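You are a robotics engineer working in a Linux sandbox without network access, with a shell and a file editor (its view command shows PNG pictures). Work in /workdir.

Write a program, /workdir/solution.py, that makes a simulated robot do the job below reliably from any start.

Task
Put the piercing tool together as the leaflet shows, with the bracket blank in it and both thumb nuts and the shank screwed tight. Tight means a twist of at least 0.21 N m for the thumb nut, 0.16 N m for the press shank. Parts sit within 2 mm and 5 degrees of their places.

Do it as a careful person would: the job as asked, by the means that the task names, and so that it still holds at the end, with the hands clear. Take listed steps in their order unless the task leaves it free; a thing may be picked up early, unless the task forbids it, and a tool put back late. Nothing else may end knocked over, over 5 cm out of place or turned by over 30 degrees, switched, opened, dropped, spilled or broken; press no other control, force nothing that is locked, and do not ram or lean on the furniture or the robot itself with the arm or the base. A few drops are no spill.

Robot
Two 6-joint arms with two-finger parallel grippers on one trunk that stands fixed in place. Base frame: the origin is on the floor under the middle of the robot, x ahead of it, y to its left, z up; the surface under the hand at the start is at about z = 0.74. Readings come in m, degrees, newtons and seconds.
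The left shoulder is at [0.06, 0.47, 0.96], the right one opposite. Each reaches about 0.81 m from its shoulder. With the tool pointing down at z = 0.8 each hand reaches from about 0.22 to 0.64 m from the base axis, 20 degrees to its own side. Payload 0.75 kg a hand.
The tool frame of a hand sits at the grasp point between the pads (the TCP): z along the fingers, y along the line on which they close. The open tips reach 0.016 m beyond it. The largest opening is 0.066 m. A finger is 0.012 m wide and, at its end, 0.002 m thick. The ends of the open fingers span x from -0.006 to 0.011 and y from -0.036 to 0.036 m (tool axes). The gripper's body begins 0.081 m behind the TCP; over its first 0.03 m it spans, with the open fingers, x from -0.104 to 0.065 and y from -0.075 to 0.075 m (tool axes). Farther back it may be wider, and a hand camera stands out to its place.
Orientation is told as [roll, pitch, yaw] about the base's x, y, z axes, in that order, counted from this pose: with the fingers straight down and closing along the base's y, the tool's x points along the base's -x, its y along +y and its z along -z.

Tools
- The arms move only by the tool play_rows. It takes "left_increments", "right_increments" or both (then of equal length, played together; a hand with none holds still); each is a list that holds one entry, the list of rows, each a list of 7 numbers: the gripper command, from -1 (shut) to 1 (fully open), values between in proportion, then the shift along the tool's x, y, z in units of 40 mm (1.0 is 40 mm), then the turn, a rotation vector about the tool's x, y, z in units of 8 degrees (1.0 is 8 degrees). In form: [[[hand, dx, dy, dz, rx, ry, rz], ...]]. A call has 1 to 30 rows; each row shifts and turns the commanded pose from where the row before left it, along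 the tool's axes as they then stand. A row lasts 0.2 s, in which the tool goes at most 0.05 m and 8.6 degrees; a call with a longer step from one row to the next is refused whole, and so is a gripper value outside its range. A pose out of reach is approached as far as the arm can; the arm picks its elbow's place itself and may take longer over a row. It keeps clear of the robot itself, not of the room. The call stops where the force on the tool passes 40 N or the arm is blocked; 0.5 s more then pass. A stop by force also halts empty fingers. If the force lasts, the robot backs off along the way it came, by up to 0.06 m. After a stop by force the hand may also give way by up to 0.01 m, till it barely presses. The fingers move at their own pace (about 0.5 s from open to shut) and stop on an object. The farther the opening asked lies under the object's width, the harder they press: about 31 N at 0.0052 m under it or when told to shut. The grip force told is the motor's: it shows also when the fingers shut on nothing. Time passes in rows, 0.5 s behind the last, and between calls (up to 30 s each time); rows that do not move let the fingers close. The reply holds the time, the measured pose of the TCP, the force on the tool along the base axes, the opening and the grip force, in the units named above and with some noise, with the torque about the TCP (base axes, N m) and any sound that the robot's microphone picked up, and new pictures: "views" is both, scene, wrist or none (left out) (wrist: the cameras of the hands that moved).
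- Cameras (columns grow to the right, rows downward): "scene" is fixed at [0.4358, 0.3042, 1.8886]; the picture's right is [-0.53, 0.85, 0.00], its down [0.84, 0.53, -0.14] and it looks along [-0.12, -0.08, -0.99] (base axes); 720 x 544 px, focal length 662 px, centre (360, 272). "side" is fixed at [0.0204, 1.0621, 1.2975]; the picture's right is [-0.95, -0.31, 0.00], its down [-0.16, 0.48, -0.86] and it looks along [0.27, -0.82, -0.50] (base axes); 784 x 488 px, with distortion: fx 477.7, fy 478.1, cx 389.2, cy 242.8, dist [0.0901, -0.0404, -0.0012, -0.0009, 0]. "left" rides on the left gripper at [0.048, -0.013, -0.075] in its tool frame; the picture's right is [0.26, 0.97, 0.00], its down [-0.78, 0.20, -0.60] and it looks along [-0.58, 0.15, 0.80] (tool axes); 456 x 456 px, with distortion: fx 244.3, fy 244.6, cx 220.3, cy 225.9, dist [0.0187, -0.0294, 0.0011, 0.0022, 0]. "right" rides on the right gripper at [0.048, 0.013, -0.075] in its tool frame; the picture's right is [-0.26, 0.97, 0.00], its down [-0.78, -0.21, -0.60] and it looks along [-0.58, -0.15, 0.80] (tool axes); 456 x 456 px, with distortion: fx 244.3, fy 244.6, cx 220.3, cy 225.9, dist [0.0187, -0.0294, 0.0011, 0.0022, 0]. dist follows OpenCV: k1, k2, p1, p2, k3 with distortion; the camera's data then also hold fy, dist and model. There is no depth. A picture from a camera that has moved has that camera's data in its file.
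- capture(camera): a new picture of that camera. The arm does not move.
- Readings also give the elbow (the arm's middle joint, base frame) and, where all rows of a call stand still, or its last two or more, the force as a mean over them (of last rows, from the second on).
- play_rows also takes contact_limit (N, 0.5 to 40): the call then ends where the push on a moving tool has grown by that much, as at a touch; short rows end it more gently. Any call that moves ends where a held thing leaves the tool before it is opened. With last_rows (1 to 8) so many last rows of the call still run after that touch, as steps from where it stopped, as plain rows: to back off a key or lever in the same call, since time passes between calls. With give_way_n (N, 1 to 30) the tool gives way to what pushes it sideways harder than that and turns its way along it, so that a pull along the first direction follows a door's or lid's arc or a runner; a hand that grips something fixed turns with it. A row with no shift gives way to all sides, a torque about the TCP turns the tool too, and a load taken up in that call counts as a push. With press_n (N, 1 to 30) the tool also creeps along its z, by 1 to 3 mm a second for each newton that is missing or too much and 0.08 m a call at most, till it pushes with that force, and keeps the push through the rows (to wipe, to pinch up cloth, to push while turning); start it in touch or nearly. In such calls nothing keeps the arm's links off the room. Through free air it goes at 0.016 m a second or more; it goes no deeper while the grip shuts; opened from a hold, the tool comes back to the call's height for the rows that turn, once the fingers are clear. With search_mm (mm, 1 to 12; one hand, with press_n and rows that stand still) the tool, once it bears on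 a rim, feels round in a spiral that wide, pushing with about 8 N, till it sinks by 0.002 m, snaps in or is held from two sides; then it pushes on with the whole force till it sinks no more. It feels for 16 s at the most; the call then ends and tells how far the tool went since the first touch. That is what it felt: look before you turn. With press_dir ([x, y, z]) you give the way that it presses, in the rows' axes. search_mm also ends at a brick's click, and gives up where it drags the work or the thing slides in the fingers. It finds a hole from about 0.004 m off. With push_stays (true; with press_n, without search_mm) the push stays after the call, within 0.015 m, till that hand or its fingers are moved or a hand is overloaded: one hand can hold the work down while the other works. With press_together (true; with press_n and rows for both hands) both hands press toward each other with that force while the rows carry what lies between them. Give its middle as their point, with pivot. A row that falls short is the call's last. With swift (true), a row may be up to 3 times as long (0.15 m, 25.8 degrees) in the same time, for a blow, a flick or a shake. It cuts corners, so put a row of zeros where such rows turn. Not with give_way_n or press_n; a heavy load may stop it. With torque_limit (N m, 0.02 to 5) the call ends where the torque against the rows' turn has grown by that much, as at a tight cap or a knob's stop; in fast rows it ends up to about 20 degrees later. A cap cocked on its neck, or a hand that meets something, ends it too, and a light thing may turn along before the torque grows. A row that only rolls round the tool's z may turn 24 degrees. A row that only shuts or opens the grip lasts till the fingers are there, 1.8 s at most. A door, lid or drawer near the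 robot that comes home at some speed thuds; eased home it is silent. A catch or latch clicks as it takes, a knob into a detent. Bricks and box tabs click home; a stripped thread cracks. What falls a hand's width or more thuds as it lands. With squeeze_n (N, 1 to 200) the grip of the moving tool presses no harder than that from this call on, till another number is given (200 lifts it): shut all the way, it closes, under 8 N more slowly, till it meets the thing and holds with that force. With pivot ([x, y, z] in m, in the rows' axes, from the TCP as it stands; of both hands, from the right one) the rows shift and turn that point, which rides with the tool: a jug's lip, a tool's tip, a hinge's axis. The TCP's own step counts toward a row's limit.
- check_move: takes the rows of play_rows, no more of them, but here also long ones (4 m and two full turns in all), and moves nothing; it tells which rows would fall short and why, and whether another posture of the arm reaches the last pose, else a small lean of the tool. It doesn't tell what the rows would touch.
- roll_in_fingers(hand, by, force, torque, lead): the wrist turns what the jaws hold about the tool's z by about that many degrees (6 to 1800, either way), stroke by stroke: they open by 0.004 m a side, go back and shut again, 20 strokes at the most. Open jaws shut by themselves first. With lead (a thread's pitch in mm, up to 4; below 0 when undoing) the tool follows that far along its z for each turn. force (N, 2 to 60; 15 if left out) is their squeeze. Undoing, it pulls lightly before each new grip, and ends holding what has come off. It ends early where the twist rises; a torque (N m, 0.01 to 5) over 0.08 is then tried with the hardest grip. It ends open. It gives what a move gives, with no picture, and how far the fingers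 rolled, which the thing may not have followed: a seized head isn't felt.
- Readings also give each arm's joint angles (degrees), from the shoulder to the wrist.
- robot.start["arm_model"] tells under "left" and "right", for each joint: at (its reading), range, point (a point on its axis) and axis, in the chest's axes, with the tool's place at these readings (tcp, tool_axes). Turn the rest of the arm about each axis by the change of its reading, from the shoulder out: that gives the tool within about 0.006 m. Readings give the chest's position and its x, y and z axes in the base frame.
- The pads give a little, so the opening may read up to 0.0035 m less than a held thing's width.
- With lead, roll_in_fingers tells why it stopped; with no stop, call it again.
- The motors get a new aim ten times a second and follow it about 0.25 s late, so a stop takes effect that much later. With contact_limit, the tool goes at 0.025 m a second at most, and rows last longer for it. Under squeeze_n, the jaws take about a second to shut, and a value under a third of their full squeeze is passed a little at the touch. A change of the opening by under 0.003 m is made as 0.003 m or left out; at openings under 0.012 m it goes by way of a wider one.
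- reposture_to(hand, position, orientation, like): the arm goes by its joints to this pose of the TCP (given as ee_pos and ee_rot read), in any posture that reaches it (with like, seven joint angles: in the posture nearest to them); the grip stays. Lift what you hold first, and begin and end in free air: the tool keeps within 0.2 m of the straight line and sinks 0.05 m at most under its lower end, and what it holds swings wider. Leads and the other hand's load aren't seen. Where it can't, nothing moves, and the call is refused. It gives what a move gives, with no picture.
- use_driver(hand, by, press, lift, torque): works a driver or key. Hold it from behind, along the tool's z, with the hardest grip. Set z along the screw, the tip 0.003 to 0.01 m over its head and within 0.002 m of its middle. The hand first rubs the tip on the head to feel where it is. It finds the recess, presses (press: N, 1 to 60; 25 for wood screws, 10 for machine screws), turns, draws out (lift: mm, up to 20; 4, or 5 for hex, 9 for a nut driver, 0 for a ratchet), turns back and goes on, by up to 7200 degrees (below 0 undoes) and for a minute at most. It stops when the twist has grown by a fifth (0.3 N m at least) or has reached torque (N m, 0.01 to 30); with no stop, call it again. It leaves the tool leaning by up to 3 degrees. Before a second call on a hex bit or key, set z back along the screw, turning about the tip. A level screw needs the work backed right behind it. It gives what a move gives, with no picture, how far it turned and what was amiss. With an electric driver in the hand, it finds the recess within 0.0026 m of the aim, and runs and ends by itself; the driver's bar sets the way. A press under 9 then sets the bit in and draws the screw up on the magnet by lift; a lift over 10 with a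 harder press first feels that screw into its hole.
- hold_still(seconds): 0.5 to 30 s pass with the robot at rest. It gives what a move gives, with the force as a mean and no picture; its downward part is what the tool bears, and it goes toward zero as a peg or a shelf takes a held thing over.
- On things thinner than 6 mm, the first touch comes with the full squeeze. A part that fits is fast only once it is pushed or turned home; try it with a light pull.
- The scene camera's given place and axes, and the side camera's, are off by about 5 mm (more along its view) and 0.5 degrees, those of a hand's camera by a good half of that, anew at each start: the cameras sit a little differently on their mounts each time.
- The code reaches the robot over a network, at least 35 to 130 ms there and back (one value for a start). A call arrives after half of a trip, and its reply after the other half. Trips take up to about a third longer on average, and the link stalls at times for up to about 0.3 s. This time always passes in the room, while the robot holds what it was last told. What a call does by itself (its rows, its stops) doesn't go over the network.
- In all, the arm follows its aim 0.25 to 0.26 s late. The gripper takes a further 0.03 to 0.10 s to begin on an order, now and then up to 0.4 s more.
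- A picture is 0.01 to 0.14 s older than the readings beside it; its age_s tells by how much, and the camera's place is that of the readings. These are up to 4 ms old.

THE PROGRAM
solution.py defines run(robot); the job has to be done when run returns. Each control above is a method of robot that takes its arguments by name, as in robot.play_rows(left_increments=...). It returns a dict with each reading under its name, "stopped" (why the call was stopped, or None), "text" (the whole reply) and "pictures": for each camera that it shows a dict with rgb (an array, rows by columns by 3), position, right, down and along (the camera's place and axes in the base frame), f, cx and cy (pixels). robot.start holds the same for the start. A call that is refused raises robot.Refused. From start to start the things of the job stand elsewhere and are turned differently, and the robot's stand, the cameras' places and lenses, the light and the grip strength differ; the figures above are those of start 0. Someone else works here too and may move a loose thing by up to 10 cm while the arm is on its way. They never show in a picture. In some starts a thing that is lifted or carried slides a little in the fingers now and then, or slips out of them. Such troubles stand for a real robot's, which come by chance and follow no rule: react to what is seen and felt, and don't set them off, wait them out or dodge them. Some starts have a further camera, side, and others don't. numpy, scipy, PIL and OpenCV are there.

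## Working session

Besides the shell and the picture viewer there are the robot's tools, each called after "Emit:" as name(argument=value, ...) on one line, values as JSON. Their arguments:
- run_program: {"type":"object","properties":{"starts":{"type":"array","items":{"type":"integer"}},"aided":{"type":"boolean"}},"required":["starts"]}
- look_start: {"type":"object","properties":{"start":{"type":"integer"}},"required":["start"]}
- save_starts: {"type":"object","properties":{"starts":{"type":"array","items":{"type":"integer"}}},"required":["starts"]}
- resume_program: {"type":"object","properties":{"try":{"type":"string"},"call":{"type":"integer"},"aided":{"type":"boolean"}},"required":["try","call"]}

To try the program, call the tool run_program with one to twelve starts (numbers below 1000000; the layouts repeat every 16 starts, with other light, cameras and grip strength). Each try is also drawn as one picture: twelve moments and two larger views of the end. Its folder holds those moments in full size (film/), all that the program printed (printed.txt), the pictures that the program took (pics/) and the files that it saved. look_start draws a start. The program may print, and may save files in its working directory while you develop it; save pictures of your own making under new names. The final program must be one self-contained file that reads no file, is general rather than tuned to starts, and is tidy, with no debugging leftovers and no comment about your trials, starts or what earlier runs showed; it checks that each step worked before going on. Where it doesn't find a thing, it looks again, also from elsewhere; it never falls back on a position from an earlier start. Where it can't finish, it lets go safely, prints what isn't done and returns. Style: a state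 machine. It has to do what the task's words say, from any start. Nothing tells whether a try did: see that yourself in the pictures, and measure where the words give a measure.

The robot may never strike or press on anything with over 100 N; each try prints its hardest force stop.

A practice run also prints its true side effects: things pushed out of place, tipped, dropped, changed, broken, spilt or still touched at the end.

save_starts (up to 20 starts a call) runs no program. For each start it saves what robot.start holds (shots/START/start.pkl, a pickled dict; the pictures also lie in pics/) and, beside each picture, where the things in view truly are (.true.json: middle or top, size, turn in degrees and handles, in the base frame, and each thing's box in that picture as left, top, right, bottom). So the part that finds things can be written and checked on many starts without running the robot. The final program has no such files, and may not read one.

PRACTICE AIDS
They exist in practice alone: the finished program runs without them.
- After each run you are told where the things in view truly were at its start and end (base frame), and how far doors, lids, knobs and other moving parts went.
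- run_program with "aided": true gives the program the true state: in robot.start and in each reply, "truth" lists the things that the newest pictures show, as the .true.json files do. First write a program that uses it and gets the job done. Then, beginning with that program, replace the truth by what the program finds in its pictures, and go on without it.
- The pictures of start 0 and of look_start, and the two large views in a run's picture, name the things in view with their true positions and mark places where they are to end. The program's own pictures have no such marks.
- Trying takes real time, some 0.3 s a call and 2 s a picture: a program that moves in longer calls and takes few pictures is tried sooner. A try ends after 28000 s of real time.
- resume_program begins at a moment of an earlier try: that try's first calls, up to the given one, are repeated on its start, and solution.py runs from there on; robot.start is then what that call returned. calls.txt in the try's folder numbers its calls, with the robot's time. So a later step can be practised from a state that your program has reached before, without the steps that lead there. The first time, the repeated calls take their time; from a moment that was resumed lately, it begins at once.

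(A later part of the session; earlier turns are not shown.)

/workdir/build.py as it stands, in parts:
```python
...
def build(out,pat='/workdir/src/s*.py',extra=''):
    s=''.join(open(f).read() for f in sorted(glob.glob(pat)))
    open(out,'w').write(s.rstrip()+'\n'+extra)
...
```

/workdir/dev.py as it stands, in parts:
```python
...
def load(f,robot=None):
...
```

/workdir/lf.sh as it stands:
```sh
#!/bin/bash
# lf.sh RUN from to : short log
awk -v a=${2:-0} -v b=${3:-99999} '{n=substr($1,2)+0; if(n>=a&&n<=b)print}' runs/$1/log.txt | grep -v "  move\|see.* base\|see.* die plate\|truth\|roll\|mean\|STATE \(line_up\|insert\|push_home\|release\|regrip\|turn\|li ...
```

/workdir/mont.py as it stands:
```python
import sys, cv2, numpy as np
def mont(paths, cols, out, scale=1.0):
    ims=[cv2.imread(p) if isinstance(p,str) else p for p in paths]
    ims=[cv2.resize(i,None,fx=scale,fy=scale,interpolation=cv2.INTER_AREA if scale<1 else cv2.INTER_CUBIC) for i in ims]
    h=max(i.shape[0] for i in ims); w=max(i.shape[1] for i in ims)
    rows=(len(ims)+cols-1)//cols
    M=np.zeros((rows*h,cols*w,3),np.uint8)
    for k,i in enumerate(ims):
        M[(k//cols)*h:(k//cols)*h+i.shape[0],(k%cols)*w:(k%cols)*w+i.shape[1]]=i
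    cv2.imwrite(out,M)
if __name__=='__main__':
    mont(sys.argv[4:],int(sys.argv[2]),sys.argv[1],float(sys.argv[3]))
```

```bash
cd /workdir; ls; ls -d */068* 2>/dev/null | head -20; cat /tmp/q.py; cat m.py; cat lq.sh
```

```text
__pycache__
base.pkl
blank.pkl
block.pkl
build.py
cal.py
cal_base.py
cal_blank.py
cal_finger.py
cal_more.py
cal_parts.py
cal_stack.py
core.py
crop.py
dev.py
die.pkl
e.txt
e1.py
e2.py
ed.py
ex1.pk
ex2.pk
exp_survey.py
fin.py
fr_an.py
hk.py
kfit.py
kin.py
lf.sh
lg.py
lq.sh
m.py
mk.py
mont.py
nut.pkl
pics
plot.py
pp.pkl
punch.pkl
rs.py
runs
shank.pkl
shots
show.py
sm.py
solution.py
src
src_bak_039
src_bak_050
src_bak_055
src_bak_064
src_bak_068
st.sh
start0
store
t_all.py
t_bush.py
t_bush2.py
t_c.py
t_col.py
t_d.py
t_ekf.py
t_err.py
t_ex.py
t_f.py
t_find.py
t_grip.py
t_jump.py
t_map.py
t_plan.py
t_side.py
t_why.py
t_x.py
t_y.py
tp.pkl
tw.py
v
xlib.py
runs/068_start152
runs/068_start153
runs/068_start155
runs/068_start156
runs/068_start157
runs/068_start158
runs/068_start159
runs/068_start160
runs/068_start161
runs/068_start162
runs/068_start163
runs/068_start164
import cv2,glob,json,os,sys,numpy as np
def last_before(run,k):
    F=sorted(glob.glob(f'runs/{run}/pics/*.png'),key=lambda f:int(os.path.basename(f).split('_')[0]))
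    return F
rows=[]
for run,c in (('064_start143',(0.435,0.105,0.79)),('064_start147',(0.435,0.105,0.79))):
    T=[]
    for f in last_before(run,0):
        if f.endswith('scene.png'):
            d=json.load(open(f[:-3]+'json'));v=np.array(c)-d['position'];z=v@d['along'];u=int(d['cx']+d['f']*(v@d['right'])/z);w=int(d['cy']+d['f']*(v@d['down'])/z)
            a=cv2.resize(cv2.imread(f)[w-50:w+50,u-80:u+80],None,fx=1.6,fy=1.6,interpolation=cv2.INTER_CUBIC);cv2.putText(a,os.path.basename(f)[:4],(2,14),0,.5,(0,255,255),1);T.append(a)
    T=T[:24]+[np.zeros_like(T[0])]*(24-len(T[:24]))
    rows+= [np.hstack(T[i:i+6]) for i in range(0,24,6)]
cv2.imwrite('v/a1.png',np.vstack(rows))
import sys,cv2,os
from mont import mont
# m.py cols scale item[:x0,y0,x1,y1] ...
if os.path.exists('v/a.png'): os.remove('v/a.png')
I=[]
for a in sys.argv[3:]:
    p,_,b=a.partition(':');i=cv2.imread(p if '.' in p else f'v/e{p}.png')
    if b: x0,y0,x1,y1=map(int,b.split(','));i=i[y0:y1,x0:x1]
    I.append(i)
mont(I,int(sys.argv[1]),'v/a.png',float(sys.argv[2]))
#!/bin/bash
# lq.sh RUN from to : key events
./lf.sh $1 ${2:-0} ${3:-99999} | grep "STATE\|DROP\|LANDED\|plan\|adopt\|PRINT\|survey.*(\|reject\|fallen\|DONE\|EXC" | grep -v "STATE \(choose\|pick\|check\)"
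```

```bash
cd /workdir; for s in 152 156 163 159; do echo == $s; ls runs/068_start$s; ls runs/068_start$s/pics | wc -l; cat runs/068_start$s/printed.txt | head -60; done
```

```text
== 152
calls.txt
film
film.png
pics
printed.txt
solution.py
384
Trouble: the piercing punch cannot be brought to its seat as it is held
The piercing tool is together, with the nuts and the shank tight.
== 156
calls.txt
film
film.png
pics
printed.txt
solution.py
488
Trouble: the piercing punch is not seen in the fingers
The piercing tool is together, with the nuts and the shank tight.
== 163
calls.txt
film
film.png
pics
printed.txt
solution.py
384
Trouble: stopped in row 5 (right hand): the held thing left the tool; the commanded pose is now the measured one
The piercing tool is together, with the nuts and the shank tight.
== 159
calls.txt
film
film.png
pics
printed.txt
solution.py
576
Trouble: stopped in row 4 (right hand): the held thing left the tool; the commanded pose is now the measured one
Trouble: stopped in row 4 (right hand): the held thing left the tool; the commanded pose is now the measured one
Trouble: stopped in row 4 (right hand): the held thing left the tool; the commanded pose is now the measured one
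Trouble: stopped in row 4 (right hand): the held thing left the tool; the commanded pose is now the measured one
Trouble: stopped in row 4 (right hand): the held thing left the tool; the commanded pose is now the measured one
Trouble: stopped in row 4 (right hand): the held thing left the tool; the commanded pose is now the measured one
Trouble: stopped in row 4 (right hand): the held thing left the tool; the commanded pose is now the measured one
The piercing tool is together, with the nuts and the shank tight.
```

```bash
cd /workdir; wc -l src/*.py; cmp <(python -c "import build;build.build('/tmp/chk.py')"; cat /tmp/chk.py) solution.py && echo same; head -c 3000 runs/068_start159/calls.txt; grep -n "left the tool" runs/068_start159/calls.txt | head -20
```

```text
   119 src/s10_geometry.py
   115 src/s20_shape.py
   105 src/s25_parts.py
   149 src/s27_kinds.py
    82 src/s30_picture.py
   102 src/s35_fit.py
    82 src/s40_kinematics.py
    17 src/s42_body.py
    93 src/s44_belief.py
   155 src/s45_arm.py
    90 src/s47_hand.py
   215 src/s50_table.py
    83 src/s55_clear.py
   286 src/s60_bench.py
    96 src/s62_fallen.py
   260 src/s65_plan.py
   212 src/s70_moves.py
   694 src/s80_job.py
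  2955 total
same
1 5.7 s play_rows
2 6.6 s reposture_to
3 13.3 s play_rows
4 14.1 s reposture_to
5 14.2 s capture
6 25.7 s play_rows
7 28.9 s play_rows
8 29.8 s play_rows
9 36.9 s play_rows
10 40.3 s play_rows
11 41.1 s play_rows
12 46.7 s play_rows
13 47.5 s play_rows
14 54.4 s play_rows
15 56.3 s play_rows
16 57.1 s reposture_to
17 63.6 s play_rows
18 64.5 s play_rows
19 70.9 s play_rows
20 71.7 s play_rows
21 78.7 s play_rows
22 80.9 s play_rows
23 81.7 s play_rows
24 88.6 s play_rows
25 90.8 s play_rows
26 91.7 s reposture_to
27 91.8 s capture
28 94.8 s capture
29 101.5 s play_rows
30 102.3 s play_rows
31 103.9 s play_rows
32 105.1 s play_rows
33 106.3 s play_rows
34 107.5 s play_rows
35 108.4 s play_rows
36 109.2 s play_rows
37 110.0 s play_rows
38 111.0 s play_rows
39 112.0 s play_rows
40 113.4 s play_rows
41 114.2 s play_rows
42 120.1 s play_rows
43 121.0 s play_rows
44 122.0 s play_rows
45 122.8 s play_rows
46 123.6 s play_rows
47 124.4 s play_rows
48 125.8 s play_rows
49 126.9 s play_rows
50 127.9 s play_rows
51 128.7 s play_rows
52 130.1 s play_rows
53 131.5 s play_rows
54 133.1 s play_rows
55 134.9 s play_rows
56 137.0 s play_rows
57 139.2 s play_rows
58 141.8 s play_rows
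59 143.0 s play_rows
60 143.8 s play_rows
61 144.8 s play_rows
62 148.8 s play_rows
63 149.6 s play_rows
64 156.5 s play_rows
65 157.3 s reposture_to
66 158.8 s play_rows
67 158.9 s capture
68 166.6 s play_rows
69 167.6 s play_rows
70 168.4 s play_rows
71 175.6 s play_rows
72 176.4 s reposture_to
73 176.6 s capture
74 183.9 s play_rows
75 184.7 s play_rows
76 185.5 s play_rows
77 191.7 s play_rows
78 192.5 s play_rows
79 200.3 s play_rows
80 201.5 s play_rows
81 202.3 s play_rows
82 209.6 s play_rows
83 211.6 s play_rows
84 212.4 s reposture_to
85 212.5 s capture
86 220.3 s play_rows
87 221.2 s play_rows
88 222.4 s play_rows
89 223.6 s play_rows
90 224.4 s play_rows
91 225.6 s play_rows
92 226.8 s play_rows
93 227.6 s play_rows
94 228.5 s play_rows
95 229.6 s play_rows
96 231.0 s play_rows
97 231.8 s play_rows
98 235.1 s play_rows
99 235.9 s play_rows
100 237.0 s play_rows
101 237.9 s play_rows
102 238.7 s play_rows
103 239.6 s play_rows
104 240.4 s play_rows
105 241.6 s play_rows
106 243.2 s play_rows
107 244.7 s play_rows
108 245.5 s play_rows
109 246.6 s play_rows
110 247.4 s play_rows
111 248.7 s play_rows
112 252.1 s play_rows
113 252.9 s play_rows
114 259.8 s play_rows
115 262.0 s play_rows
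116 262.8 s reposture_to
117 263.8 s play_rows
118 263.9 s capture
119 269.2 s play_rows
120 270.0 s play_rows
121 271.3 s play_rows
122 272.5 s play_rows
123 273.5 s play_rows
124 274.5 s play_rows
125 275.6 s play_rows
126 276.4 s play_rows
127 277.3 s play_rows
128 278.1 s play_rows
129 278.9 s play_rows
130 279.9 s play_rows
131 281.4 s play_rows
132 282.2 s play_rows
133 287.4 s play_rows
134 288.2 s play_rows
135 289.2 s play_rows
136 290.1 s play_rows
137 290.9 s play_rows
138 291.7 s play_rows
139 292.5 s play_rows
140 293.4 s play_rows
141 294.3 s play_rows
142 295.1 s play_rows
143 
```

```bash
cd /workdir; cat > /tmp/q.py <<'E'
import cv2,glob,json,os,sys,numpy as np
run=sys.argv[1]; c=tuple(map(float,sys.argv[2].split(','))); out=sys.argv[3]
F=sorted(glob.glob(f'runs/{run}/pics/*scene.png'),key=lambda f:int(os.path.basename(f).split('_')[0]))
T=[]
for f in F:
    d=json.load(open(f[:-3]+'json'));v=np.array(c)-d['position'];z=v@d['along'];u=int(d['cx']+d['f']*(v@d['right'])/z);w=int(d['cy']+d['f']*(v@d['down'])/z)
    a=cv2.resize(cv2.imread(f)[w-50:w+50,u-80:u+80],None,fx=1.6,fy=1.6,interpolation=cv2.INTER_CUBIC);cv2.putText(a,os.path.basename(f)[:4],(2,14),0,.5,(0,255,255),1);T.append(a)
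print(len(T))
n=(len(T)+5)//6*6
T=T+[np.zeros_like(T[0])]*(n-len(T))
cv2.imwrite(out,np.vstack([np.hstack(T[i:i+6]) for i in range(0,n,6)]))
E
python /tmp/q.py 068_start152 0.435,0.105,0.79 v/q152.png; python /tmp/q.py 068_start163 0.435,0.105,0.79 v/q163.png; python /tmp/q.py 068_start156 0.385,0.155,0.79 v/q156.png; ls runs/068_start159/film
```

```text
25
27
32
00_0s.png
01_113s.png
02_264s.png
03_577s.png
04_787s.png
05_1053s.png
06_1514s.png
07_1862s.png
08_2289s.png
09_2960s.png
10_3400s.png
11_3762s.png
```

View /workdir/v/q152.png

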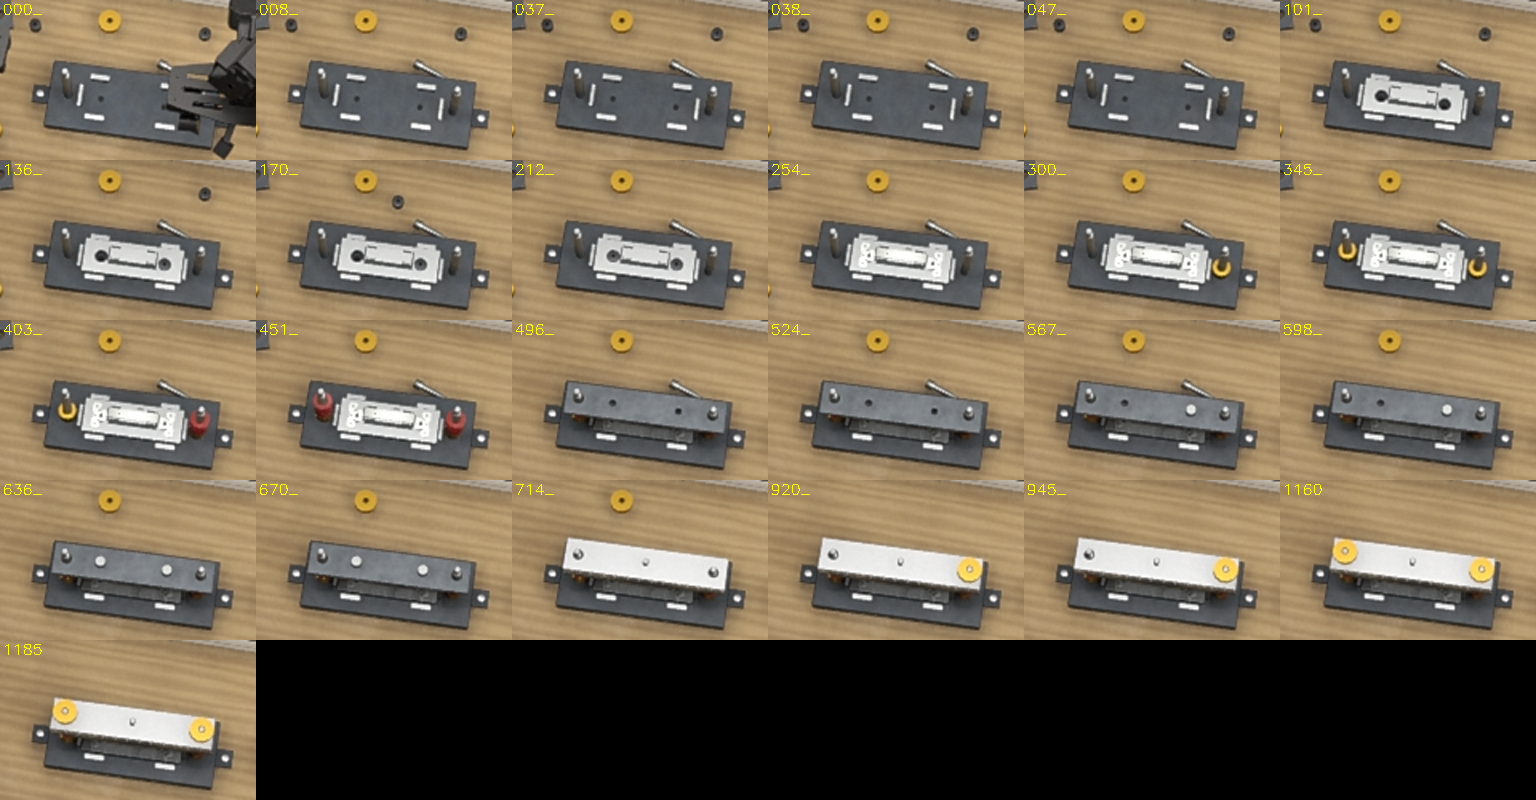

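View /workdir/runs/068_start159/film.png

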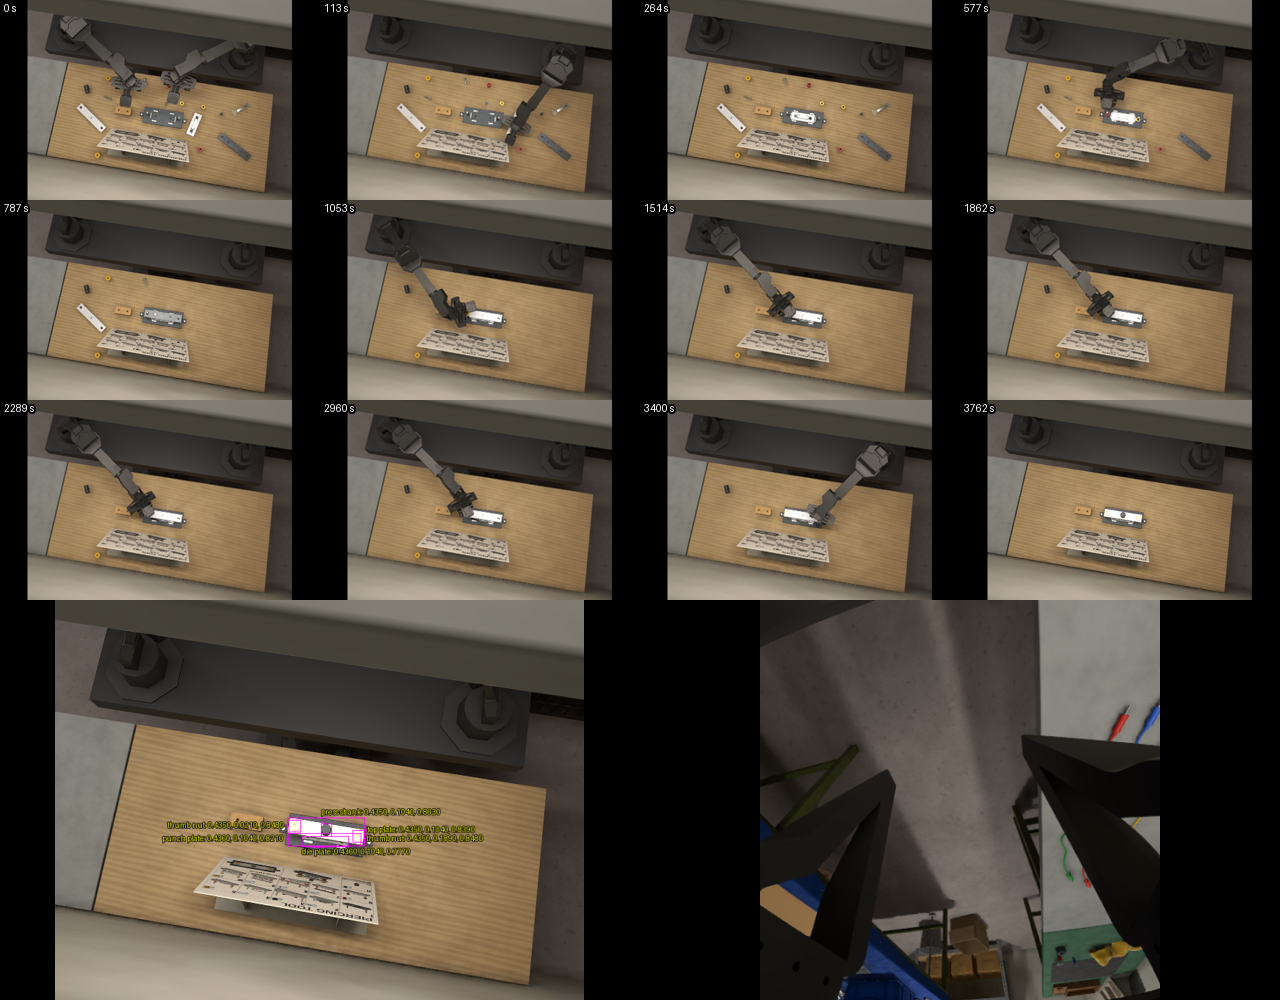

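```bash
cd /workdir; sed -n '1,400p' src/s80_job.py
```

```text
# ------------------------------------------------------------------ the job

PLATE_PLAY = spread_of(np.array([0.25, 0.25, 0]), np.array([0, 0, 0.2]))
SLIP = spread_of(np.array([2.5, 0.1, 3]), np.array([0.5, 7, 0.5]))
LEEWAY = 4.5 * MM  # a part that is in its guide keeps the hand nearer than this to its line
STIFF, TWIST_MARGIN = 0.15, 0.075  # N m: more than a free thread reads; the wrist's friction and the reading's noise
MOST_TRIES, MOST_MISSES, MOST_STROKES, MOST_STIFF_STROKES, MOST_EARLY_CARRIES = 20, 12, 80, 12, 10


class Job:
    """The state machine: each state is a method that returns the next state, or None at the end."""

    def __init__(self, robot):
        self.bench = Bench(robot)
        self.steps = list(STEPS)
        self.ready = self.giving_up = self.fell = False
        self.leg = self.spin = self.shift = self.angle = self.earlier = self.suspected = None
        self.early_carries = 0
        self.begin_step()

    def begin_step(self):
        self.tries = self.searches = self.vain_looks = self.strokes = self.stiff_strokes = self.pulls = 0
        self.failures, self.misses, self.spots = [], [], []
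        self.placed = None

    def advance(self, state):
        try:
            return state()
        except Exception as trouble:  # a refused call or a failed computation, too, must not leave a part in the air
            print("Trouble:", trouble)
            self.tries += 1
            if state in (self.pick, self.take, self.slide, self.set_down):
                self.failures.append(self.leg.tool)
            return self.recover if self.tries < MOST_TRIES + 4 else self.report

    # ---- looking around

    def clear_view(self, outward=90 * DEG):
        for hand in self.bench.hands:
            park(self.bench, hand, outward)
            if hand.grip < 1:
                hand.set_opening(WIDEST)
        return self.bench.look_from_above()

    def look_at(self, hand, point, distance, shunned=(), slant=0.0):
        """Takes the hand's camera to a view of the point, the other hand out of the way; None if it cannot get there."""
        T = viewpoint(self.bench, hand, point, distance, shunned, slant)
        if T is None:
            return None
        for other in self.bench.hands:
            if other is not hand:
                park(self.bench, other)
        travel(self.bench, hand, T)
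        return self.bench.look(hand)

    def survey_from_near(self, point, distance, doubtful=()):
        """Notes what a hand's camera shows round the point; the doubtful things there are found anew."""
        bench = self.bench
        view = self.look_at(bench.hands[0 if point[1] > 0 else 1], point, distance)
        if view:
            for thing in list(bench.things):
                if thing in doubtful:
                    bench.forget(thing)
                elif thing.kind is BASE or thing in bench.loose() and length(thing.middle - point) < thing.kind.shape.radius + 40 * MM:
                    view.observe(thing)
            bench.survey(view)

    def sweep(self, distance, sought=None):
        """Looks with the hands' cameras at the parts of the table that count as unseen, till the sought kind turns up."""
        bench, tried, close = self.bench, np.zeros(MAP_SIZE, bool), distance < 0.3
        for _ in range(14):
            unseen = bench.unseen & ~tried & (cv2.dilate(bench.top.astype(np.uint8), disc(30 * MM)) > 0)
            for kind, margin in ((BASE, 10 * MM), (LEAFLET, 15 * MM)):
                if bench.first(kind):
                    unseen &= ~footprint(bench.first(kind), margin if close else 45 * MM)
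            unseen = cv2.morphologyEx(unseen.astype(np.uint8), cv2.MORPH_OPEN, disc(10 * MM))
            area = unseen * cv2.GaussianBlur(unseen.astype(np.float32), (0, 0), 30) * (2 * np.pi * (30 * CELL) ** 2)
            if area.max() < (0.0002 if close else 0.002) or (sought and any(thing.kind is sought for thing in bench.things if thing.parent is bench.room)):
                break
            point = MAP_POINTS[np.unravel_index(area.argmax(), MAP_SIZE)].astype(float)
            tried |= np.linalg.norm(MAP_POINTS - point, axis=2) < 60 * MM
            self.survey_from_near(point, distance)

    def find_base(self):
        """Finds the base and the leaflet: from above, with the arms in one stance after another, else with the hands' cameras."""
        bench = self.bench
        for outward in (90 * DEG, 20 * DEG, 55 * DEG):
            view = self.clear_view(outward)
            bench.start_afresh()
            bench.survey(view)
            if bench.first(BASE):
                break
        for kind in (LEAFLET, BASE):
            if not bench.first(kind):
                bench.unseen = WORK_AREA.copy()
                self.sweep((0.4, 0.33, 0.46)[self.tries % 3], kind)
        if not bench.first(BASE):
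            raise Trouble("the base is not in sight")
        return self.calibrate

    def calibrate(self):
        """Learns the errors of the arms and their cameras from several sights of the base."""
        bench, base = self.bench, self.bench.first(BASE)
        for hand in reversed(bench.hands):
            poses, sights = [], 0
            for distance in (0.3, 0.26, 0.22, 0.28, 0.24):
                view = sights < 3 and self.look_at(hand, base.middle, distance + 0.015 * (self.tries % 3), poses)
                if view:
                    poses.append(hand.pose)
                    view.observe_fingers()
                    if view.observe(base, least_share=PLAINLY_SEEN):
                        sights += 1
                        if bench.first(LEAFLET):
                            view.observe(bench.first(LEAFLET))
            if sights < 2:
                raise Trouble("the " + hand.side + " camera does not see the base where it should")
        return self.take_stock

    def take_stock(self):
        bench = self.bench
        view = self.clear_view()
        view.observe(bench.first(BASE))
        bench.clear_map()
        bench.survey(view)
        self.sweep(0.3)
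        if any(self.surplus(step.kind) < 0 for step in self.steps if step.kind not in TWINS):
            self.look_again([thing for thing in bench.loose() if self.surplus(thing.kind) > 0 and thing.kind.shape.radius < SMALL], 0.22)
        self.ready = True
        self.begin_step()
        return self.choose

    def surplus(self, kind):
        """How many more of the kind are thought to lie on the table than are still needed."""
        return sum(thing.kind is kind for thing in self.bench.loose()) - sum(step.kind is kind for step in self.steps)

    def look_again(self, doubtful, distance, sought=None):
        """Looks from straight above at each odd patch and each doubtful thing, then at what was hidden, till the sought kind turns up."""
        bench, known = self.bench, list(self.bench.things)
        points = bench.odd_spots() + [thing.middle for thing in doubtful]
        while points:
            point, points = points[0], [other for other in points if length(other - points[0]) > 40 * MM]
            self.survey_from_near(point, distance, [thing for thing in doubtful if length(thing.middle - point) <= 40 * MM])
            if any(thing.kind is sought and thing not in known for thing in bench.things):
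                return
        self.sweep(distance, sought)

    def search(self):
        """Looks for a missing part: at odd patches, among the spare things, among all that it may be taken for, then everywhere."""
        bench, kind = self.bench, self.steps[0].kind
        doubtful = [thing for thing in bench.loose() if thing.kind.shape.radius < 2.5 * kind.shape.radius]
        spare = [thing for thing in doubtful if self.surplus(thing.kind) > 0 and thing.kind is not BLOCK]
        for thing in spare:
            if TWINS.get(thing.kind) is kind and not thing.examined:
                thing.kind, thing.rest = kind, kind.rests[0]
                return self.choose
        alike = [thing for thing in spare if thing.kind.colour == kind.colour and not thing.examined]
        for spot in bench.odd_spots() + [thing.middle for thing in alike] if kind.round and len(self.spots) < 4 else []:
            if all(length(spot - other) > 20 * MM for other in self.spots):
                self.spots.append(spot)
                for thing in alike:
                    if length(thing.middle - spot) < 30 * MM:
                        bench.forget(thing)
                self.suspected = kind, hidden_poses(bench, kind, spot)
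                return self.look_closely if self.suspected[1] else self.search
        self.searches += 1
        if self.searches > 4:
            return self.give_up
        if self.searches > 2:
            bench.unseen, self.spots = WORK_AREA.copy(), []
        again = [thing for thing in bench.loose() if thing.kind is kind or thing in (spare if self.searches == 1 else doubtful)]
        self.look_again(again, (0.2, 0.18, 0.27, 0.22)[self.searches - 1] + 0.9 * kind.shape.radius, kind)
        return self.choose

    def look_closely(self):
        """Looks from three sides at where a lost part is suspected, and keeps the pose that the views bear out best."""
        bench, (kind, starts), poses = self.bench, self.suspected, []
        guesses = [Guess(bench, kind, *start) for start in starts]
        middle, radius = np.mean([guess.middle for guess in guesses], 0), kind.shape.radius
        first, second = bench.hands if (middle[1] > 0) == (self.vain_looks != 2 or bool(self.spots)) else bench.hands[::-1]
        try:
            for hand, slant in ((first, 15), (first, 35), (first, 35), (second, 15), (second, 35), (second, 35)):
                view = len(poses) < 3 and self.look_at(hand, middle, 0.14 + radius, poses, slant * DEG)
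                if view:
                    poses.append(hand.pose)
                    self.watch_tool(view)
                    for guess in guesses:
                        guess.weigh(view)
                    guesses.sort(key=lambda guess: -guess.worth)
                    while len(guesses) > 60 // len(poses):
                        bench.belief.remove(guesses.pop())
            if guesses[0].borne_out:
                guesses.pop(0).adopt(bench)
                self.vain_looks = 0
        finally:
            for guess in guesses:
                bench.belief.remove(guess)
        return self.choose

    # ---- getting a part

    def choose(self):
        if not self.steps:
            return self.finish
        bench, step = self.bench, self.steps[0]
        if self.tries >= MOST_TRIES:
            return self.give_up
        view = self.clear_view()
        lost = not (self.leg and self.leg.thing in bench.things or any(thing.fallen for thing in bench.loose()))
        if lost and self.earlier and self.vain_looks < 2:
            self.vain_looks += 1
            self.suspected = self.earlier[0], fallen_poses(bench, view, *self.earlier)
            if self.suspected[1]:
                return self.look_closely
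        bench.survey(view)
        self.leg = self.early_leg()
        if self.leg:
            self.early_carries += 1
        else:
            legs = [Planner(bench, thing, step, self.failures).first_leg() for thing in bench.loose() if thing.kind is step.kind]
            self.leg = min(filter(None, legs), key=lambda leg: (not leg.thing.fallen, leg.cost), default=None)
            self.tries += bool(legs)
        if self.leg and not (self.earlier and self.earlier[0] is self.leg.thing.kind):
            self.earlier = self.leg.thing.kind, view.picture
        return self.pick if self.leg else self.search

    def early_leg(self):
        """A carry that takes a later step's part out of a place where the growing tool would bar the way to it."""
        for thing in self.bench.loose() if self.early_carries < MOST_EARLY_CARRIES else []:
            due = next((k for k, step in enumerate(self.steps) if step.kind is thing.kind), 0)
            leg = due and Planner(self.bench, thing, self.steps[due], self.failures, self.steps[:due]).early_leg()
            if leg:
                return leg
        return None

    def pick(self):
        bench, leg = self.bench, self.leg
        hand, thing, grip = leg.hand, leg.thing, leg.grip
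        expected, kind = leg.tool, thing.kind
        travel(bench, hand, raised(expected, LOOK_RISE))
        view = bench.look(hand)
        view.observe(bench.first(BASE))
        near = [other for other in bench.loose() if length(other.middle - thing.middle) < other.kind.shape.radius + 90 * MM]
        if not bench.examine(view, thing):
            self.failures.append(expected)
            for other in near:
                if other is thing or not other.examined and view.observe(other) is False:
                    bench.forget(other)
            bench.survey(view)
            return self.choose
        for other in near:
            if other is not thing:
                view.observe(other)
        if (thing.kind is not kind or length(between(expected, leg.tool)[3:]) > 30 * DEG
                or np.isinf(Planner(bench, thing, self.steps[0]).table_costs(hand.side, leg.tool[None], grip)[0])):
            return self.choose
        hand.set_opening(grip.to_take + 3 * MM * bool(leg.skew))
        above = raised(leg.tool, 20 * MM)
        glide(hand, above)
        if not settle(hand, above, 2 * MM) and miss(hand, above)[2] < -2.5 * MM:
            return self.let_be
        return self.slide if isinstance(grip, Press) else self.take

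    def take(self):
        hand, thing, grip = self.leg.hand, self.leg.thing, self.leg.grip
        if lower(hand, self.leg.tool, 10 * MM, 5) < 3 * MM and self.bench.look(hand).observe(thing):
            settle(hand, raised(self.leg.tool, -0.5 * MM), 1.2 * MM, 1.2 * MM)
            hand.set_opening(0)
            if hand.grips(grip.width):
                self.take_into_hand()
                return self.drag if grip is thing.kind.ends else self.lift
            hand.set_opening(grip.to_take + 3 * MM * bool(self.leg.skew))
        return self.let_be

    def let_be(self):
        """Draws back from a part that the fingers did not get round."""
        hand, thing = self.leg.hand, self.leg.thing
        self.failures.append(self.leg.tool)
        hand.bias = np.zeros(6)
        glide(hand, raised(hand.pose, LOOK_RISE))
        if thing.fallen:
            self.bench.forget(thing)
        else:
            thing.lay(self.bench.room, thing.rest, thing.place, 4, 5)
        return self.choose

    def slide(self):
        """Presses the fingertips on a part that no grip can get at, and slides it into the open."""
        bench, leg = self.bench, self.leg
        hand, thing = leg.hand, leg.thing
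        bench.look(hand).observe(thing)
        settle(hand, raised(leg.tool, 5 * MM), 0.8 * MM, 2 * MM)
        way = way_into_the_open(bench, hand, thing)
        lower(hand, raised(leg.tool, -9 * MM), 3 * MM, 3)
        pressing = raised(hand.pose, -4 * hand.softness())
        hand.follow([hand.reading_at(shifted(pressing, share * way)) for share in np.linspace(0, 1, 8)], 3 * MM)
        hand.bias = np.zeros(6)
        glide(hand, raised(hand.pose, LOOK_RISE))
        hand.set_opening(WIDEST)
        bench.forget(thing)
        bench.survey(bench.look(hand))
        return self.choose

    def take_into_hand(self):
        """The fingers have shut: they have centred the part and laid it square to themselves."""
        leg = self.leg
        hand, thing, spot = leg.hand, leg.thing, carry(leg.grasp, leg.grip.pad)
        local = thing.seen_from(hand)[0] @ leg.spin
        R = rot_exp(np.cross(local[:3, :3] @ leg.grasp[:3, 1], [0, 1, 0])) @ local[:3, :3]
        local = pose(R, carry(local, spot) * [1, 0, 1] - R @ spot)
        thing.put(hand, local, carried_spread(lever(local[:3, 3] - leg.grip.pad), spread_of(np.array([0.6, 0.3, 0.6]), np.array([1, 2, 1]))))
        hand.hold(thing)
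        self.vain_looks = 0

    def watch_held(self, view):
        """Sees how the part now sits in the fingers."""
        thing = view.hand.held
        if view.hand.empty:
            raise Trouble("the " + thing.kind.name + " has left the fingers")
        pivot = lever(thing.local[:3, 3] - self.leg.grip.pad)
        thing.loosen(carried_spread(pivot, spread_of(0.05, 0.15)))
        return any(view.observe(thing, carried_spread(pivot, scale * SLIP)) for scale in (1, 6))

    def drag(self):
        hand, thing = self.leg.hand, self.leg.thing
        drag_nearer(self.bench, hand, shoulder_load(hand.joints, hand.payload) - 1.5)
        thing.lay(self.bench.room, thing.rest, thing.place, 4, 5)
        self.let_go(35 * MM)
        return self.choose

    def lift(self):
        hand = self.leg.hand
        for limit in (LIFTING_LIMIT, LIFTING_LIMIT - 0.6, LIFTING_LIMIT - 1.2):
            if shoulder_load(hand.joints, hand.payload) > limit:
                drag_nearer(self.bench, hand, limit - 0.2)
            start = hand.pose
            glide(hand, raised(start, 16 * MM), 5 * MM)
            if hand.pose[2, 3] - start[2, 3] > 7 * MM:
                break
            hand.bias = np.zeros(6)
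            glide(hand, start)
        else:
            raise Trouble("the " + hand.held.kind.name + " does not come off the table")
        if not self.watch_held(self.bench.look(hand)):
            raise Trouble("the " + hand.held.kind.name + " is not seen in the fingers")
        return self.set_down if self.leg.stop else self.bring

    def let_go(self, rise):
        hand = self.leg.hand
        hand.set_opening(self.leg.grip.to_let_go)
        hand.hold(None)
        hand.rest()
        glide(hand, raised(hand.pose, rise), 8 * MM)

    def set_down(self):
        bench, leg = self.bench, self.leg
        hand, thing = leg.hand, leg.thing
        planner = Planner(bench, thing, self.steps[0])
        if np.isinf(planner.stop_pose(leg, leg.stop)[0]):
            leg.stop = planner.way_out(leg)
        goal = planner.stop_pose(leg, leg.stop)[1]

        def over_table(height):
            T = goal @ leg.hold
            return raised(T, TABLE + height - carry(T @ thing.local, thing.kind.shape.corners)[:, 2].min())

        travel(bench, hand, over_table(15 * MM))
        view = bench.look(hand)
        view.observe(bench.first(BASE))
        self.watch_held(view)
        glide(hand, over_table(6 * MM))
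        lower(hand, raised(goal @ leg.hold, -6 * MM), 4 * MM, thing.kind.weight + 3)
        thing.lay(bench.room, leg.stop[0], leg.stop[0].place_of(hand.pose @ inverse(leg.hold)), *((4, 5) if leg.pivoted else (1.5, 2)))
        self.let_go(35 * MM)
        return self.give_up if self.giving_up else self.choose

    # ---- fitting it

    @property
    def seat(self):
        return self.bench.seat_of(self.steps[0])

    def tool_over_seat(self, height):
        return raised(self.seat @ self.spin, height) @ inverse(self.leg.thing.local)

    @property
    def drop(self):
        """How high over its seat the held part is let go."""
        step = self.steps[0]
        return step.drop + min(held_off(self.seat, step, self.tool_over_seat(step.drop)), 2.5 * MM)

    def watch_tool(self, view):
        """Sees where the base and the larger parts on it are from here; the plates have some play."""
        base = self.bench.first(BASE)
        view.observe(base)
        for thing in self.bench.things:
            if thing.parent is base and thing is not self.placed and thing.kind in (DIE_PLATE, PUNCH_PLATE, TOP_PLATE, NUT):
                thing.loosen(PLATE_PLAY * (thing.kind is not NUT))
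                view.observe(thing)

    def bring(self):
```

```bash
cd /workdir; sed -n '400,700p' src/s80_job.py
```

```text
    def bring(self):
        bench, hand, thing, step = self.bench, self.leg.hand, self.leg.thing, self.steps[0]
        costs = Planner(bench, thing, step).seat_costs(hand.side, self.leg.grip, inverse(thing.local)[None], -1 * MM)[0]
        if np.isinf(costs.min()):
            raise Trouble("the " + thing.kind.name + " cannot be brought to its seat as it is held")
        self.spin, self.misses = spins(thing.kind, True)[costs.argmin()], []
        travel(bench, hand, shifted(self.tool_over_seat(step.entry + HOVER), step.outside * self.seat[:3, 0]))
        return self.line_up

    def line_up(self):
        hand, step = self.leg.hand, self.steps[0]
        if len(self.misses) >= MOST_MISSES:
            raise Trouble("the " + step.name + " does not go in")
        self.shift, sights = likeliest_hole(self.misses), 0
        for _ in range(3):
            view = self.bench.look(hand)
            self.watch_tool(view)
            sights += self.watch_held(view)
            if self.leg.pivoted:
                raise Trouble("the " + step.kind.name + " has turned in the fingers")
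            goal = shifted(self.tool_over_seat(step.entry + 3 * MM), self.shift)
            near = length(miss(hand, goal)[:2]) < 2.5 * MM and length(miss(hand, goal)) < 5 * MM
            settle(hand, goal, 0.5 * MM, 2 * MM)
            if near and sights:
                break
        if not sights:
            raise Trouble("the " + step.kind.name + " is not seen in the fingers")
        return self.insert

    def insert(self):
        """Lowers the part into its guide, and sees that it went in rather than gave way in the fingers."""
        hand, thing, step = self.leg.hand, self.leg.thing, self.steps[0]
        depth, before = min(5 * MM, step.entry - self.drop), thing.local
        left = lower(hand, shifted(self.tool_over_seat(step.entry - depth), self.shift), 3 * MM, thing.kind.weight + 4, LEEWAY)
        self.watch_held(self.bench.look(hand))
        corners = thing.kind.shape.corners
        given = (carry(hand.pose @ thing.local, corners) - carry(hand.pose @ before, corners))[:, 2].max()
        if step.torque and np.isfinite(left):
            return self.start_thread
        return self.back_off if left + max(given - 1.5 * MM, 0) >= 2 * MM or self.leg.pivoted else self.push_home

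    def push_home(self):
        hand, weight, drop = self.leg.hand, self.leg.thing.kind.weight, self.drop
        if lower(hand, self.tool_over_seat(drop + 2 * MM), 10 * MM, weight + 8, LEEWAY) >= 2 * MM:
            return self.back_off
        left = lower(hand, self.tool_over_seat(drop or -5 * MM), 3.5 * MM, weight + 3, LEEWAY)
        return self.release if left < (2 if drop else 7) * MM else self.back_off

    def back_off(self):
        hand, step = self.leg.hand, self.steps[0]
        landed = -miss(hand, self.tool_over_seat(step.entry))
        if abs(landed[2]) < 3 * MM:
            self.bench.note_touch(self.leg.thing, self.bench.fitted(step.host), landed[2] + 0.5 * MM)
        self.misses.append(landed)
        glide(hand, raised(hand.pose, max(0, -landed[2]) + 5 * MM), 6 * MM)
        return self.line_up

    def leave_on_seat(self, height, off=np.zeros(6)):
        base, self.placed = self.bench.first(BASE), self.leg.thing
        spread = spread_of(np.array([0.6, 0.6, 0.15 + height / MM]), np.array([0.1, 0.1, 0.4]))
        self.placed.put(base, inverse(base.pose) @ raised(nudged(self.seat, off), height), spread)
        self.leg.hand.hold(None)

    def release(self):
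        self.fell = False
        self.leave_on_seat(0)
        self.let_go(self.steps[0].entry + HOVER)
        return self.check

    # ---- screwing it down

    def tool_on_screw(self, angle):
        """The tool's pose on the part, turned clockwise about the screw's axis."""
        return raised(self.seat @ self.spin @ pose(rot_z(-angle)), 3.5 * MM) @ self.leg.grasp

    def swing_to(self, angle):
        """Turns the hand about the screw: by the wrist alone if the tool is upright, else with the whole arm."""
        hand, start, self.angle = self.leg.hand, self.angle, angle
        if tilt_of(self.leg.grasp) < 1 * DEG:
            return hand.roll(angle - start)
        angles = np.linspace(start, angle, int(abs(angle - start) / (8 * DEG)) + 2)
        path, bias = np.array([hand.reading_at(self.tool_on_screw(angle)) for angle in angles]), hand.bias
        stopped = hand.follow(path[1:] + (hand.joints - path[0]) * (hand.grip < -0.9))
        hand.bias = bias
        return stopped

    def start_thread(self):
        """Turns the part onto its thread and tries it with a light pull, before the fingers let go of it."""
        hand, thing = self.leg.hand, self.leg.thing
        lower(hand, self.tool_over_seat(0), 3 * MM, thing.kind.weight + 3)
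        landed = -miss(hand, self.tool_over_seat(self.steps[0].entry))
        self.angle = self.pulls = self.stiff_strokes = 0
        self.swing_to(min(120 * DEG, room_to_turn(self.bench, hand, self.tool_on_screw, thing)[1]))
        if comes_up(hand, 3):
            self.misses.append(landed)
            glide(hand, raised(hand.pose, max(0, -landed[2]) + 3 * MM), 6 * MM)
            return self.line_up
        self.leave_on_seat(4 * MM)
        return self.turn

    def turn(self):
        """One stroke, in bits that get short as the twist rises; it ends before slipping fingers can creep off the part."""
        hand, grip = self.leg.hand, self.leg.grip
        needed = self.steps[0].torque + TWIST_MARGIN + 0.1 * np.sin(tilt_of(hand.pose))
        start, end, peak = self.angle, room_to_turn(self.bench, hand, self.tool_on_screw, self.placed)[1], 0.0
        while self.angle < end - 1 * DEG and peak < needed and hand.grips(grip.width + 1 * MM):
            if self.swing_to(min(end, self.angle + (8 if peak > STIFF or self.stiff_strokes else 20) * DEG)):
                break
            if hand.twist > STIFF:
                peak = max(peak, hand.twist - 0.07)
                hand.rest(3)
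                peak = max(peak, hand.twist)
            if peak > STIFF:
                end = min(end, self.angle + 40 * DEG)
            elif self.angle - start > 45 * DEG:
                self.pulls = self.stiff_strokes = 0
        self.strokes += 1
        self.stiff_strokes += peak > STIFF
        self.pulls += peak >= needed
        done = self.pulls >= 2 or self.stiff_strokes >= MOST_STIFF_STROKES or self.strokes % MOST_STROKES == 0
        slipped_off = hand.opening < grip.width - 6 * MM
        if not slipped_off:
            hand.set_opening(grip.to_take)
        if done or slipped_off:
            self.leave_screw()
            return self.check if done else self.return_to_screw
        return self.regrip

    def leave_screw(self):
        glide(self.leg.hand, raised(self.leg.hand.pose, 30 * MM), 8 * MM)

    def regrip(self):
        hand, grip = self.leg.hand, self.leg.grip
        start, end = room_to_turn(self.bench, hand, self.tool_on_screw, self.placed)
        hand.relax()
        if self.swing_to(max(start, end - 90 * DEG) if self.stiff_strokes else start):
            raise Trouble("the hand does not turn back")
        self.watch_tool(self.bench.look(hand))
        goal = self.tool_on_screw(self.angle)
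        if length(miss(hand, goal)) < 9 * MM:
            settle(hand, goal, (1.2 if self.stiff_strokes else 1.8) * MM, 2.2 * MM, 8)
            hand.set_opening(0)
            if hand.grips(grip.width):
                hand.relax()
                return self.turn
            hand.set_opening(grip.to_take)
        raise Trouble("the fingers miss the " + self.placed.kind.name)

    def reach_round_placed(self, height, opening):
        """Brings the open fingers down round the part, which sits that high over its seat; returns the way left."""
        hand, step = self.leg.hand, self.steps[0]

        def tool(rise):
            return raised(self.seat @ self.spin, height + rise) @ self.leg.grasp

        hand.set_opening(opening)
        travel(self.bench, hand, shifted(tool(30 * MM), step.outside * self.seat[:3, 0]))
        self.watch_tool(self.bench.look(hand))
        settle(hand, tool(30 * MM if step.torque else 14 * MM), 1.5 * MM, 3 * MM)
        return lower(hand, tool(0), 10 * MM if step.torque else 5 * MM, 5)

    def return_to_screw(self):
        self.angle = 0
        if self.reach_round_placed(3.5 * MM, self.leg.grip.to_take) > 4 * MM:
            raise Trouble("the fingers land on the " + self.placed.kind.name)
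        return self.regrip

    # ---- checking, recovering and ending

    def check(self):
        """Measures how the part sits; looks again from other sides before it calls that wrong."""
        hand, thing, step = self.leg.hand, self.placed, self.steps[0]
        poses, off, bores, is_bush = [], None, 0, thing.kind is BUSH
        for spread in (spread_of(np.array([1.2, 1.2, 2]), 2), spread_of(np.array([2, 2, 5]), 5), spread_of(np.array([4, 4, 9]), 8)):
            point = carry(self.seat, 17 * MM * UP) if is_bush else thing.middle
            view = self.look_at(hand, point, 0.12 + 0.6 * thing.kind.shape.radius, poses, 45 * DEG)
            if view:
                poses.append(hand.pose)
                self.watch_tool(view)
                bores += is_bush and view.shows_bore(self.seat)
                if bores > self.fell:  # from one side, a bush that fell in askew may show its bore in the right place
                    return self.next_step(np.zeros(6))
                if view.observe(thing, spread):
                    off = between(self.seat, thing.pose)
                    if not is_bush and length(off[:2]) < 2 * MM and -2.8 * MM < off[2] < 2.2 * MM and tilt_of(thing.pose) < 4 * DEG:
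                        if step.torque and self.pulls < 2:
                            break
                        return self.next_step(off * [1, 1, 0, 0, 0, not thing.kind.round])
        self.tries += 1
        if self.tries > MOST_TRIES:
            return self.give_up
        if off is not None and step.torque and length(off[:2]) < 2.5 * MM:
            self.pulls, self.stiff_strokes = min(self.pulls, 1), min(self.stiff_strokes, 1)
            return self.return_to_screw
        if off is not None and length(off[:2]) > 15 * MM:
            return self.lose_placed
        return self.take_back

    def next_step(self, off):
        self.leave_on_seat(0, off)
        self.steps.pop(0)
        self.begin_step()
        return self.choose

    def take_back(self):
        """Takes a part that sits wrong, or is not seen, off its seat; if the fingers find nothing there, it has fallen."""
        hand, thing, grip, step = self.leg.hand, self.placed, self.leg.grip, self.steps[0]
        height = np.clip(between(self.seat, thing.pose)[2], step.drop, step.entry)
        self.reach_round_placed(height, min(grip.to_take + 4 * MM, WIDEST))
        hand.set_opening(max(grip.width - 8 * MM, 0))
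        if hand.opening < grip.width - 4.5 * MM:
            self.let_go(step.entry + HOVER)
            return self.lose_placed
        thing.put(hand, inverse(self.leg.grasp), carried_spread(lever(inverse(self.leg.grasp)[:3, 3] - grip.pad), SLIP))
        hand.hold(thing)
        self.placed = None
        if not comes_up(hand, 4):
            return self.release
        glide(hand, raised(hand.pose, step.entry - height + HOVER), 5 * MM)
        self.watch_held(self.bench.look(hand))
        self.leg.stop = Planner(self.bench, thing, step, self.failures).way_out(self.leg)
        return self.set_down

    def lose_placed(self):
        self.bench.forget(self.placed)
        self.placed = None
        return self.choose

    def recover(self):
        """Gets the hands into free air, and a part that is still held back onto the table."""
        bench = self.bench
        for hand in bench.hands:
            hand.rest()
            thing = hand.held
            if thing and hand.opening < self.leg.grip.width - 5 * MM:
                if self.leg.stop is None and length((thing.pose - self.seat)[:2, 3]) < 8 * MM:
                    self.fell = True
                    self.leave_on_seat(0)
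                else:
                    bench.forget(thing)
                    hand.hold(None)
            if not hand.held and hand.grip < 0 and self.leg:
                hand.set_opening(self.leg.grip.to_let_go)
            hand.bias = np.zeros(6)
            if any(Route(bench, hand).rise() for _ in range(2)):
                hand.guess_aim()
                hand.reset_aim()
            elif hand.held:
                return self.leave_here
            if hand.held:
                self.leg.stop = Planner(bench, thing, self.steps[0], self.failures).way_out(self.leg)
                return self.set_down
        if self.giving_up or self.tries > MOST_TRIES:
            return self.give_up
        return self.check if self.placed else self.choose if self.ready else self.find_base

    def leave_here(self):
        """Lowers a part that the arm cannot raise till it rests, and lets go of it."""
        hand, thing = self.leg.hand, self.leg.thing
        height = carry(thing.pose, thing.kind.shape.corners)[:, 2].min() - TABLE
        hand.bias = np.zeros(6)
        lower(hand, raised(hand.pose, -height - 5 * MM), 6 * MM, thing.kind.weight + 3)
        if length((thing.pose - self.seat)[:2, 3]) < 15 * MM:
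            return self.release
        thing.lay(self.bench.room, thing.rest, thing.place, 6, 8)
        self.let_go(35 * MM)
        return self.give_up if self.giving_up else self.choose

    def give_up(self):
        self.giving_up = True
        return self.recover if any(hand.held for hand in self.bench.hands) else self.finish

    def finish(self):
        for hand in self.bench.hands:
            park(self.bench, hand)
        return self.report

    def report(self):
        if self.steps:
            print("Not done:", ", ".join(step.name for step in self.steps))
        else:
            print("The piercing tool is together, with the nuts and the shank tight.")


def footprint(thing, margin):
    mask = np.zeros(MAP_SIZE, np.uint8)
    fill_hull(mask, (carry(thing.pose, thing.kind.shape.corners)[:, :2] - MAP_CORNER) / CELL)
    return cv2.dilate(mask, disc(margin)) > 0


def run(robot):
    job = Job(robot)
    state = job.find_base
    while state:
        state = job.advance(state)
```

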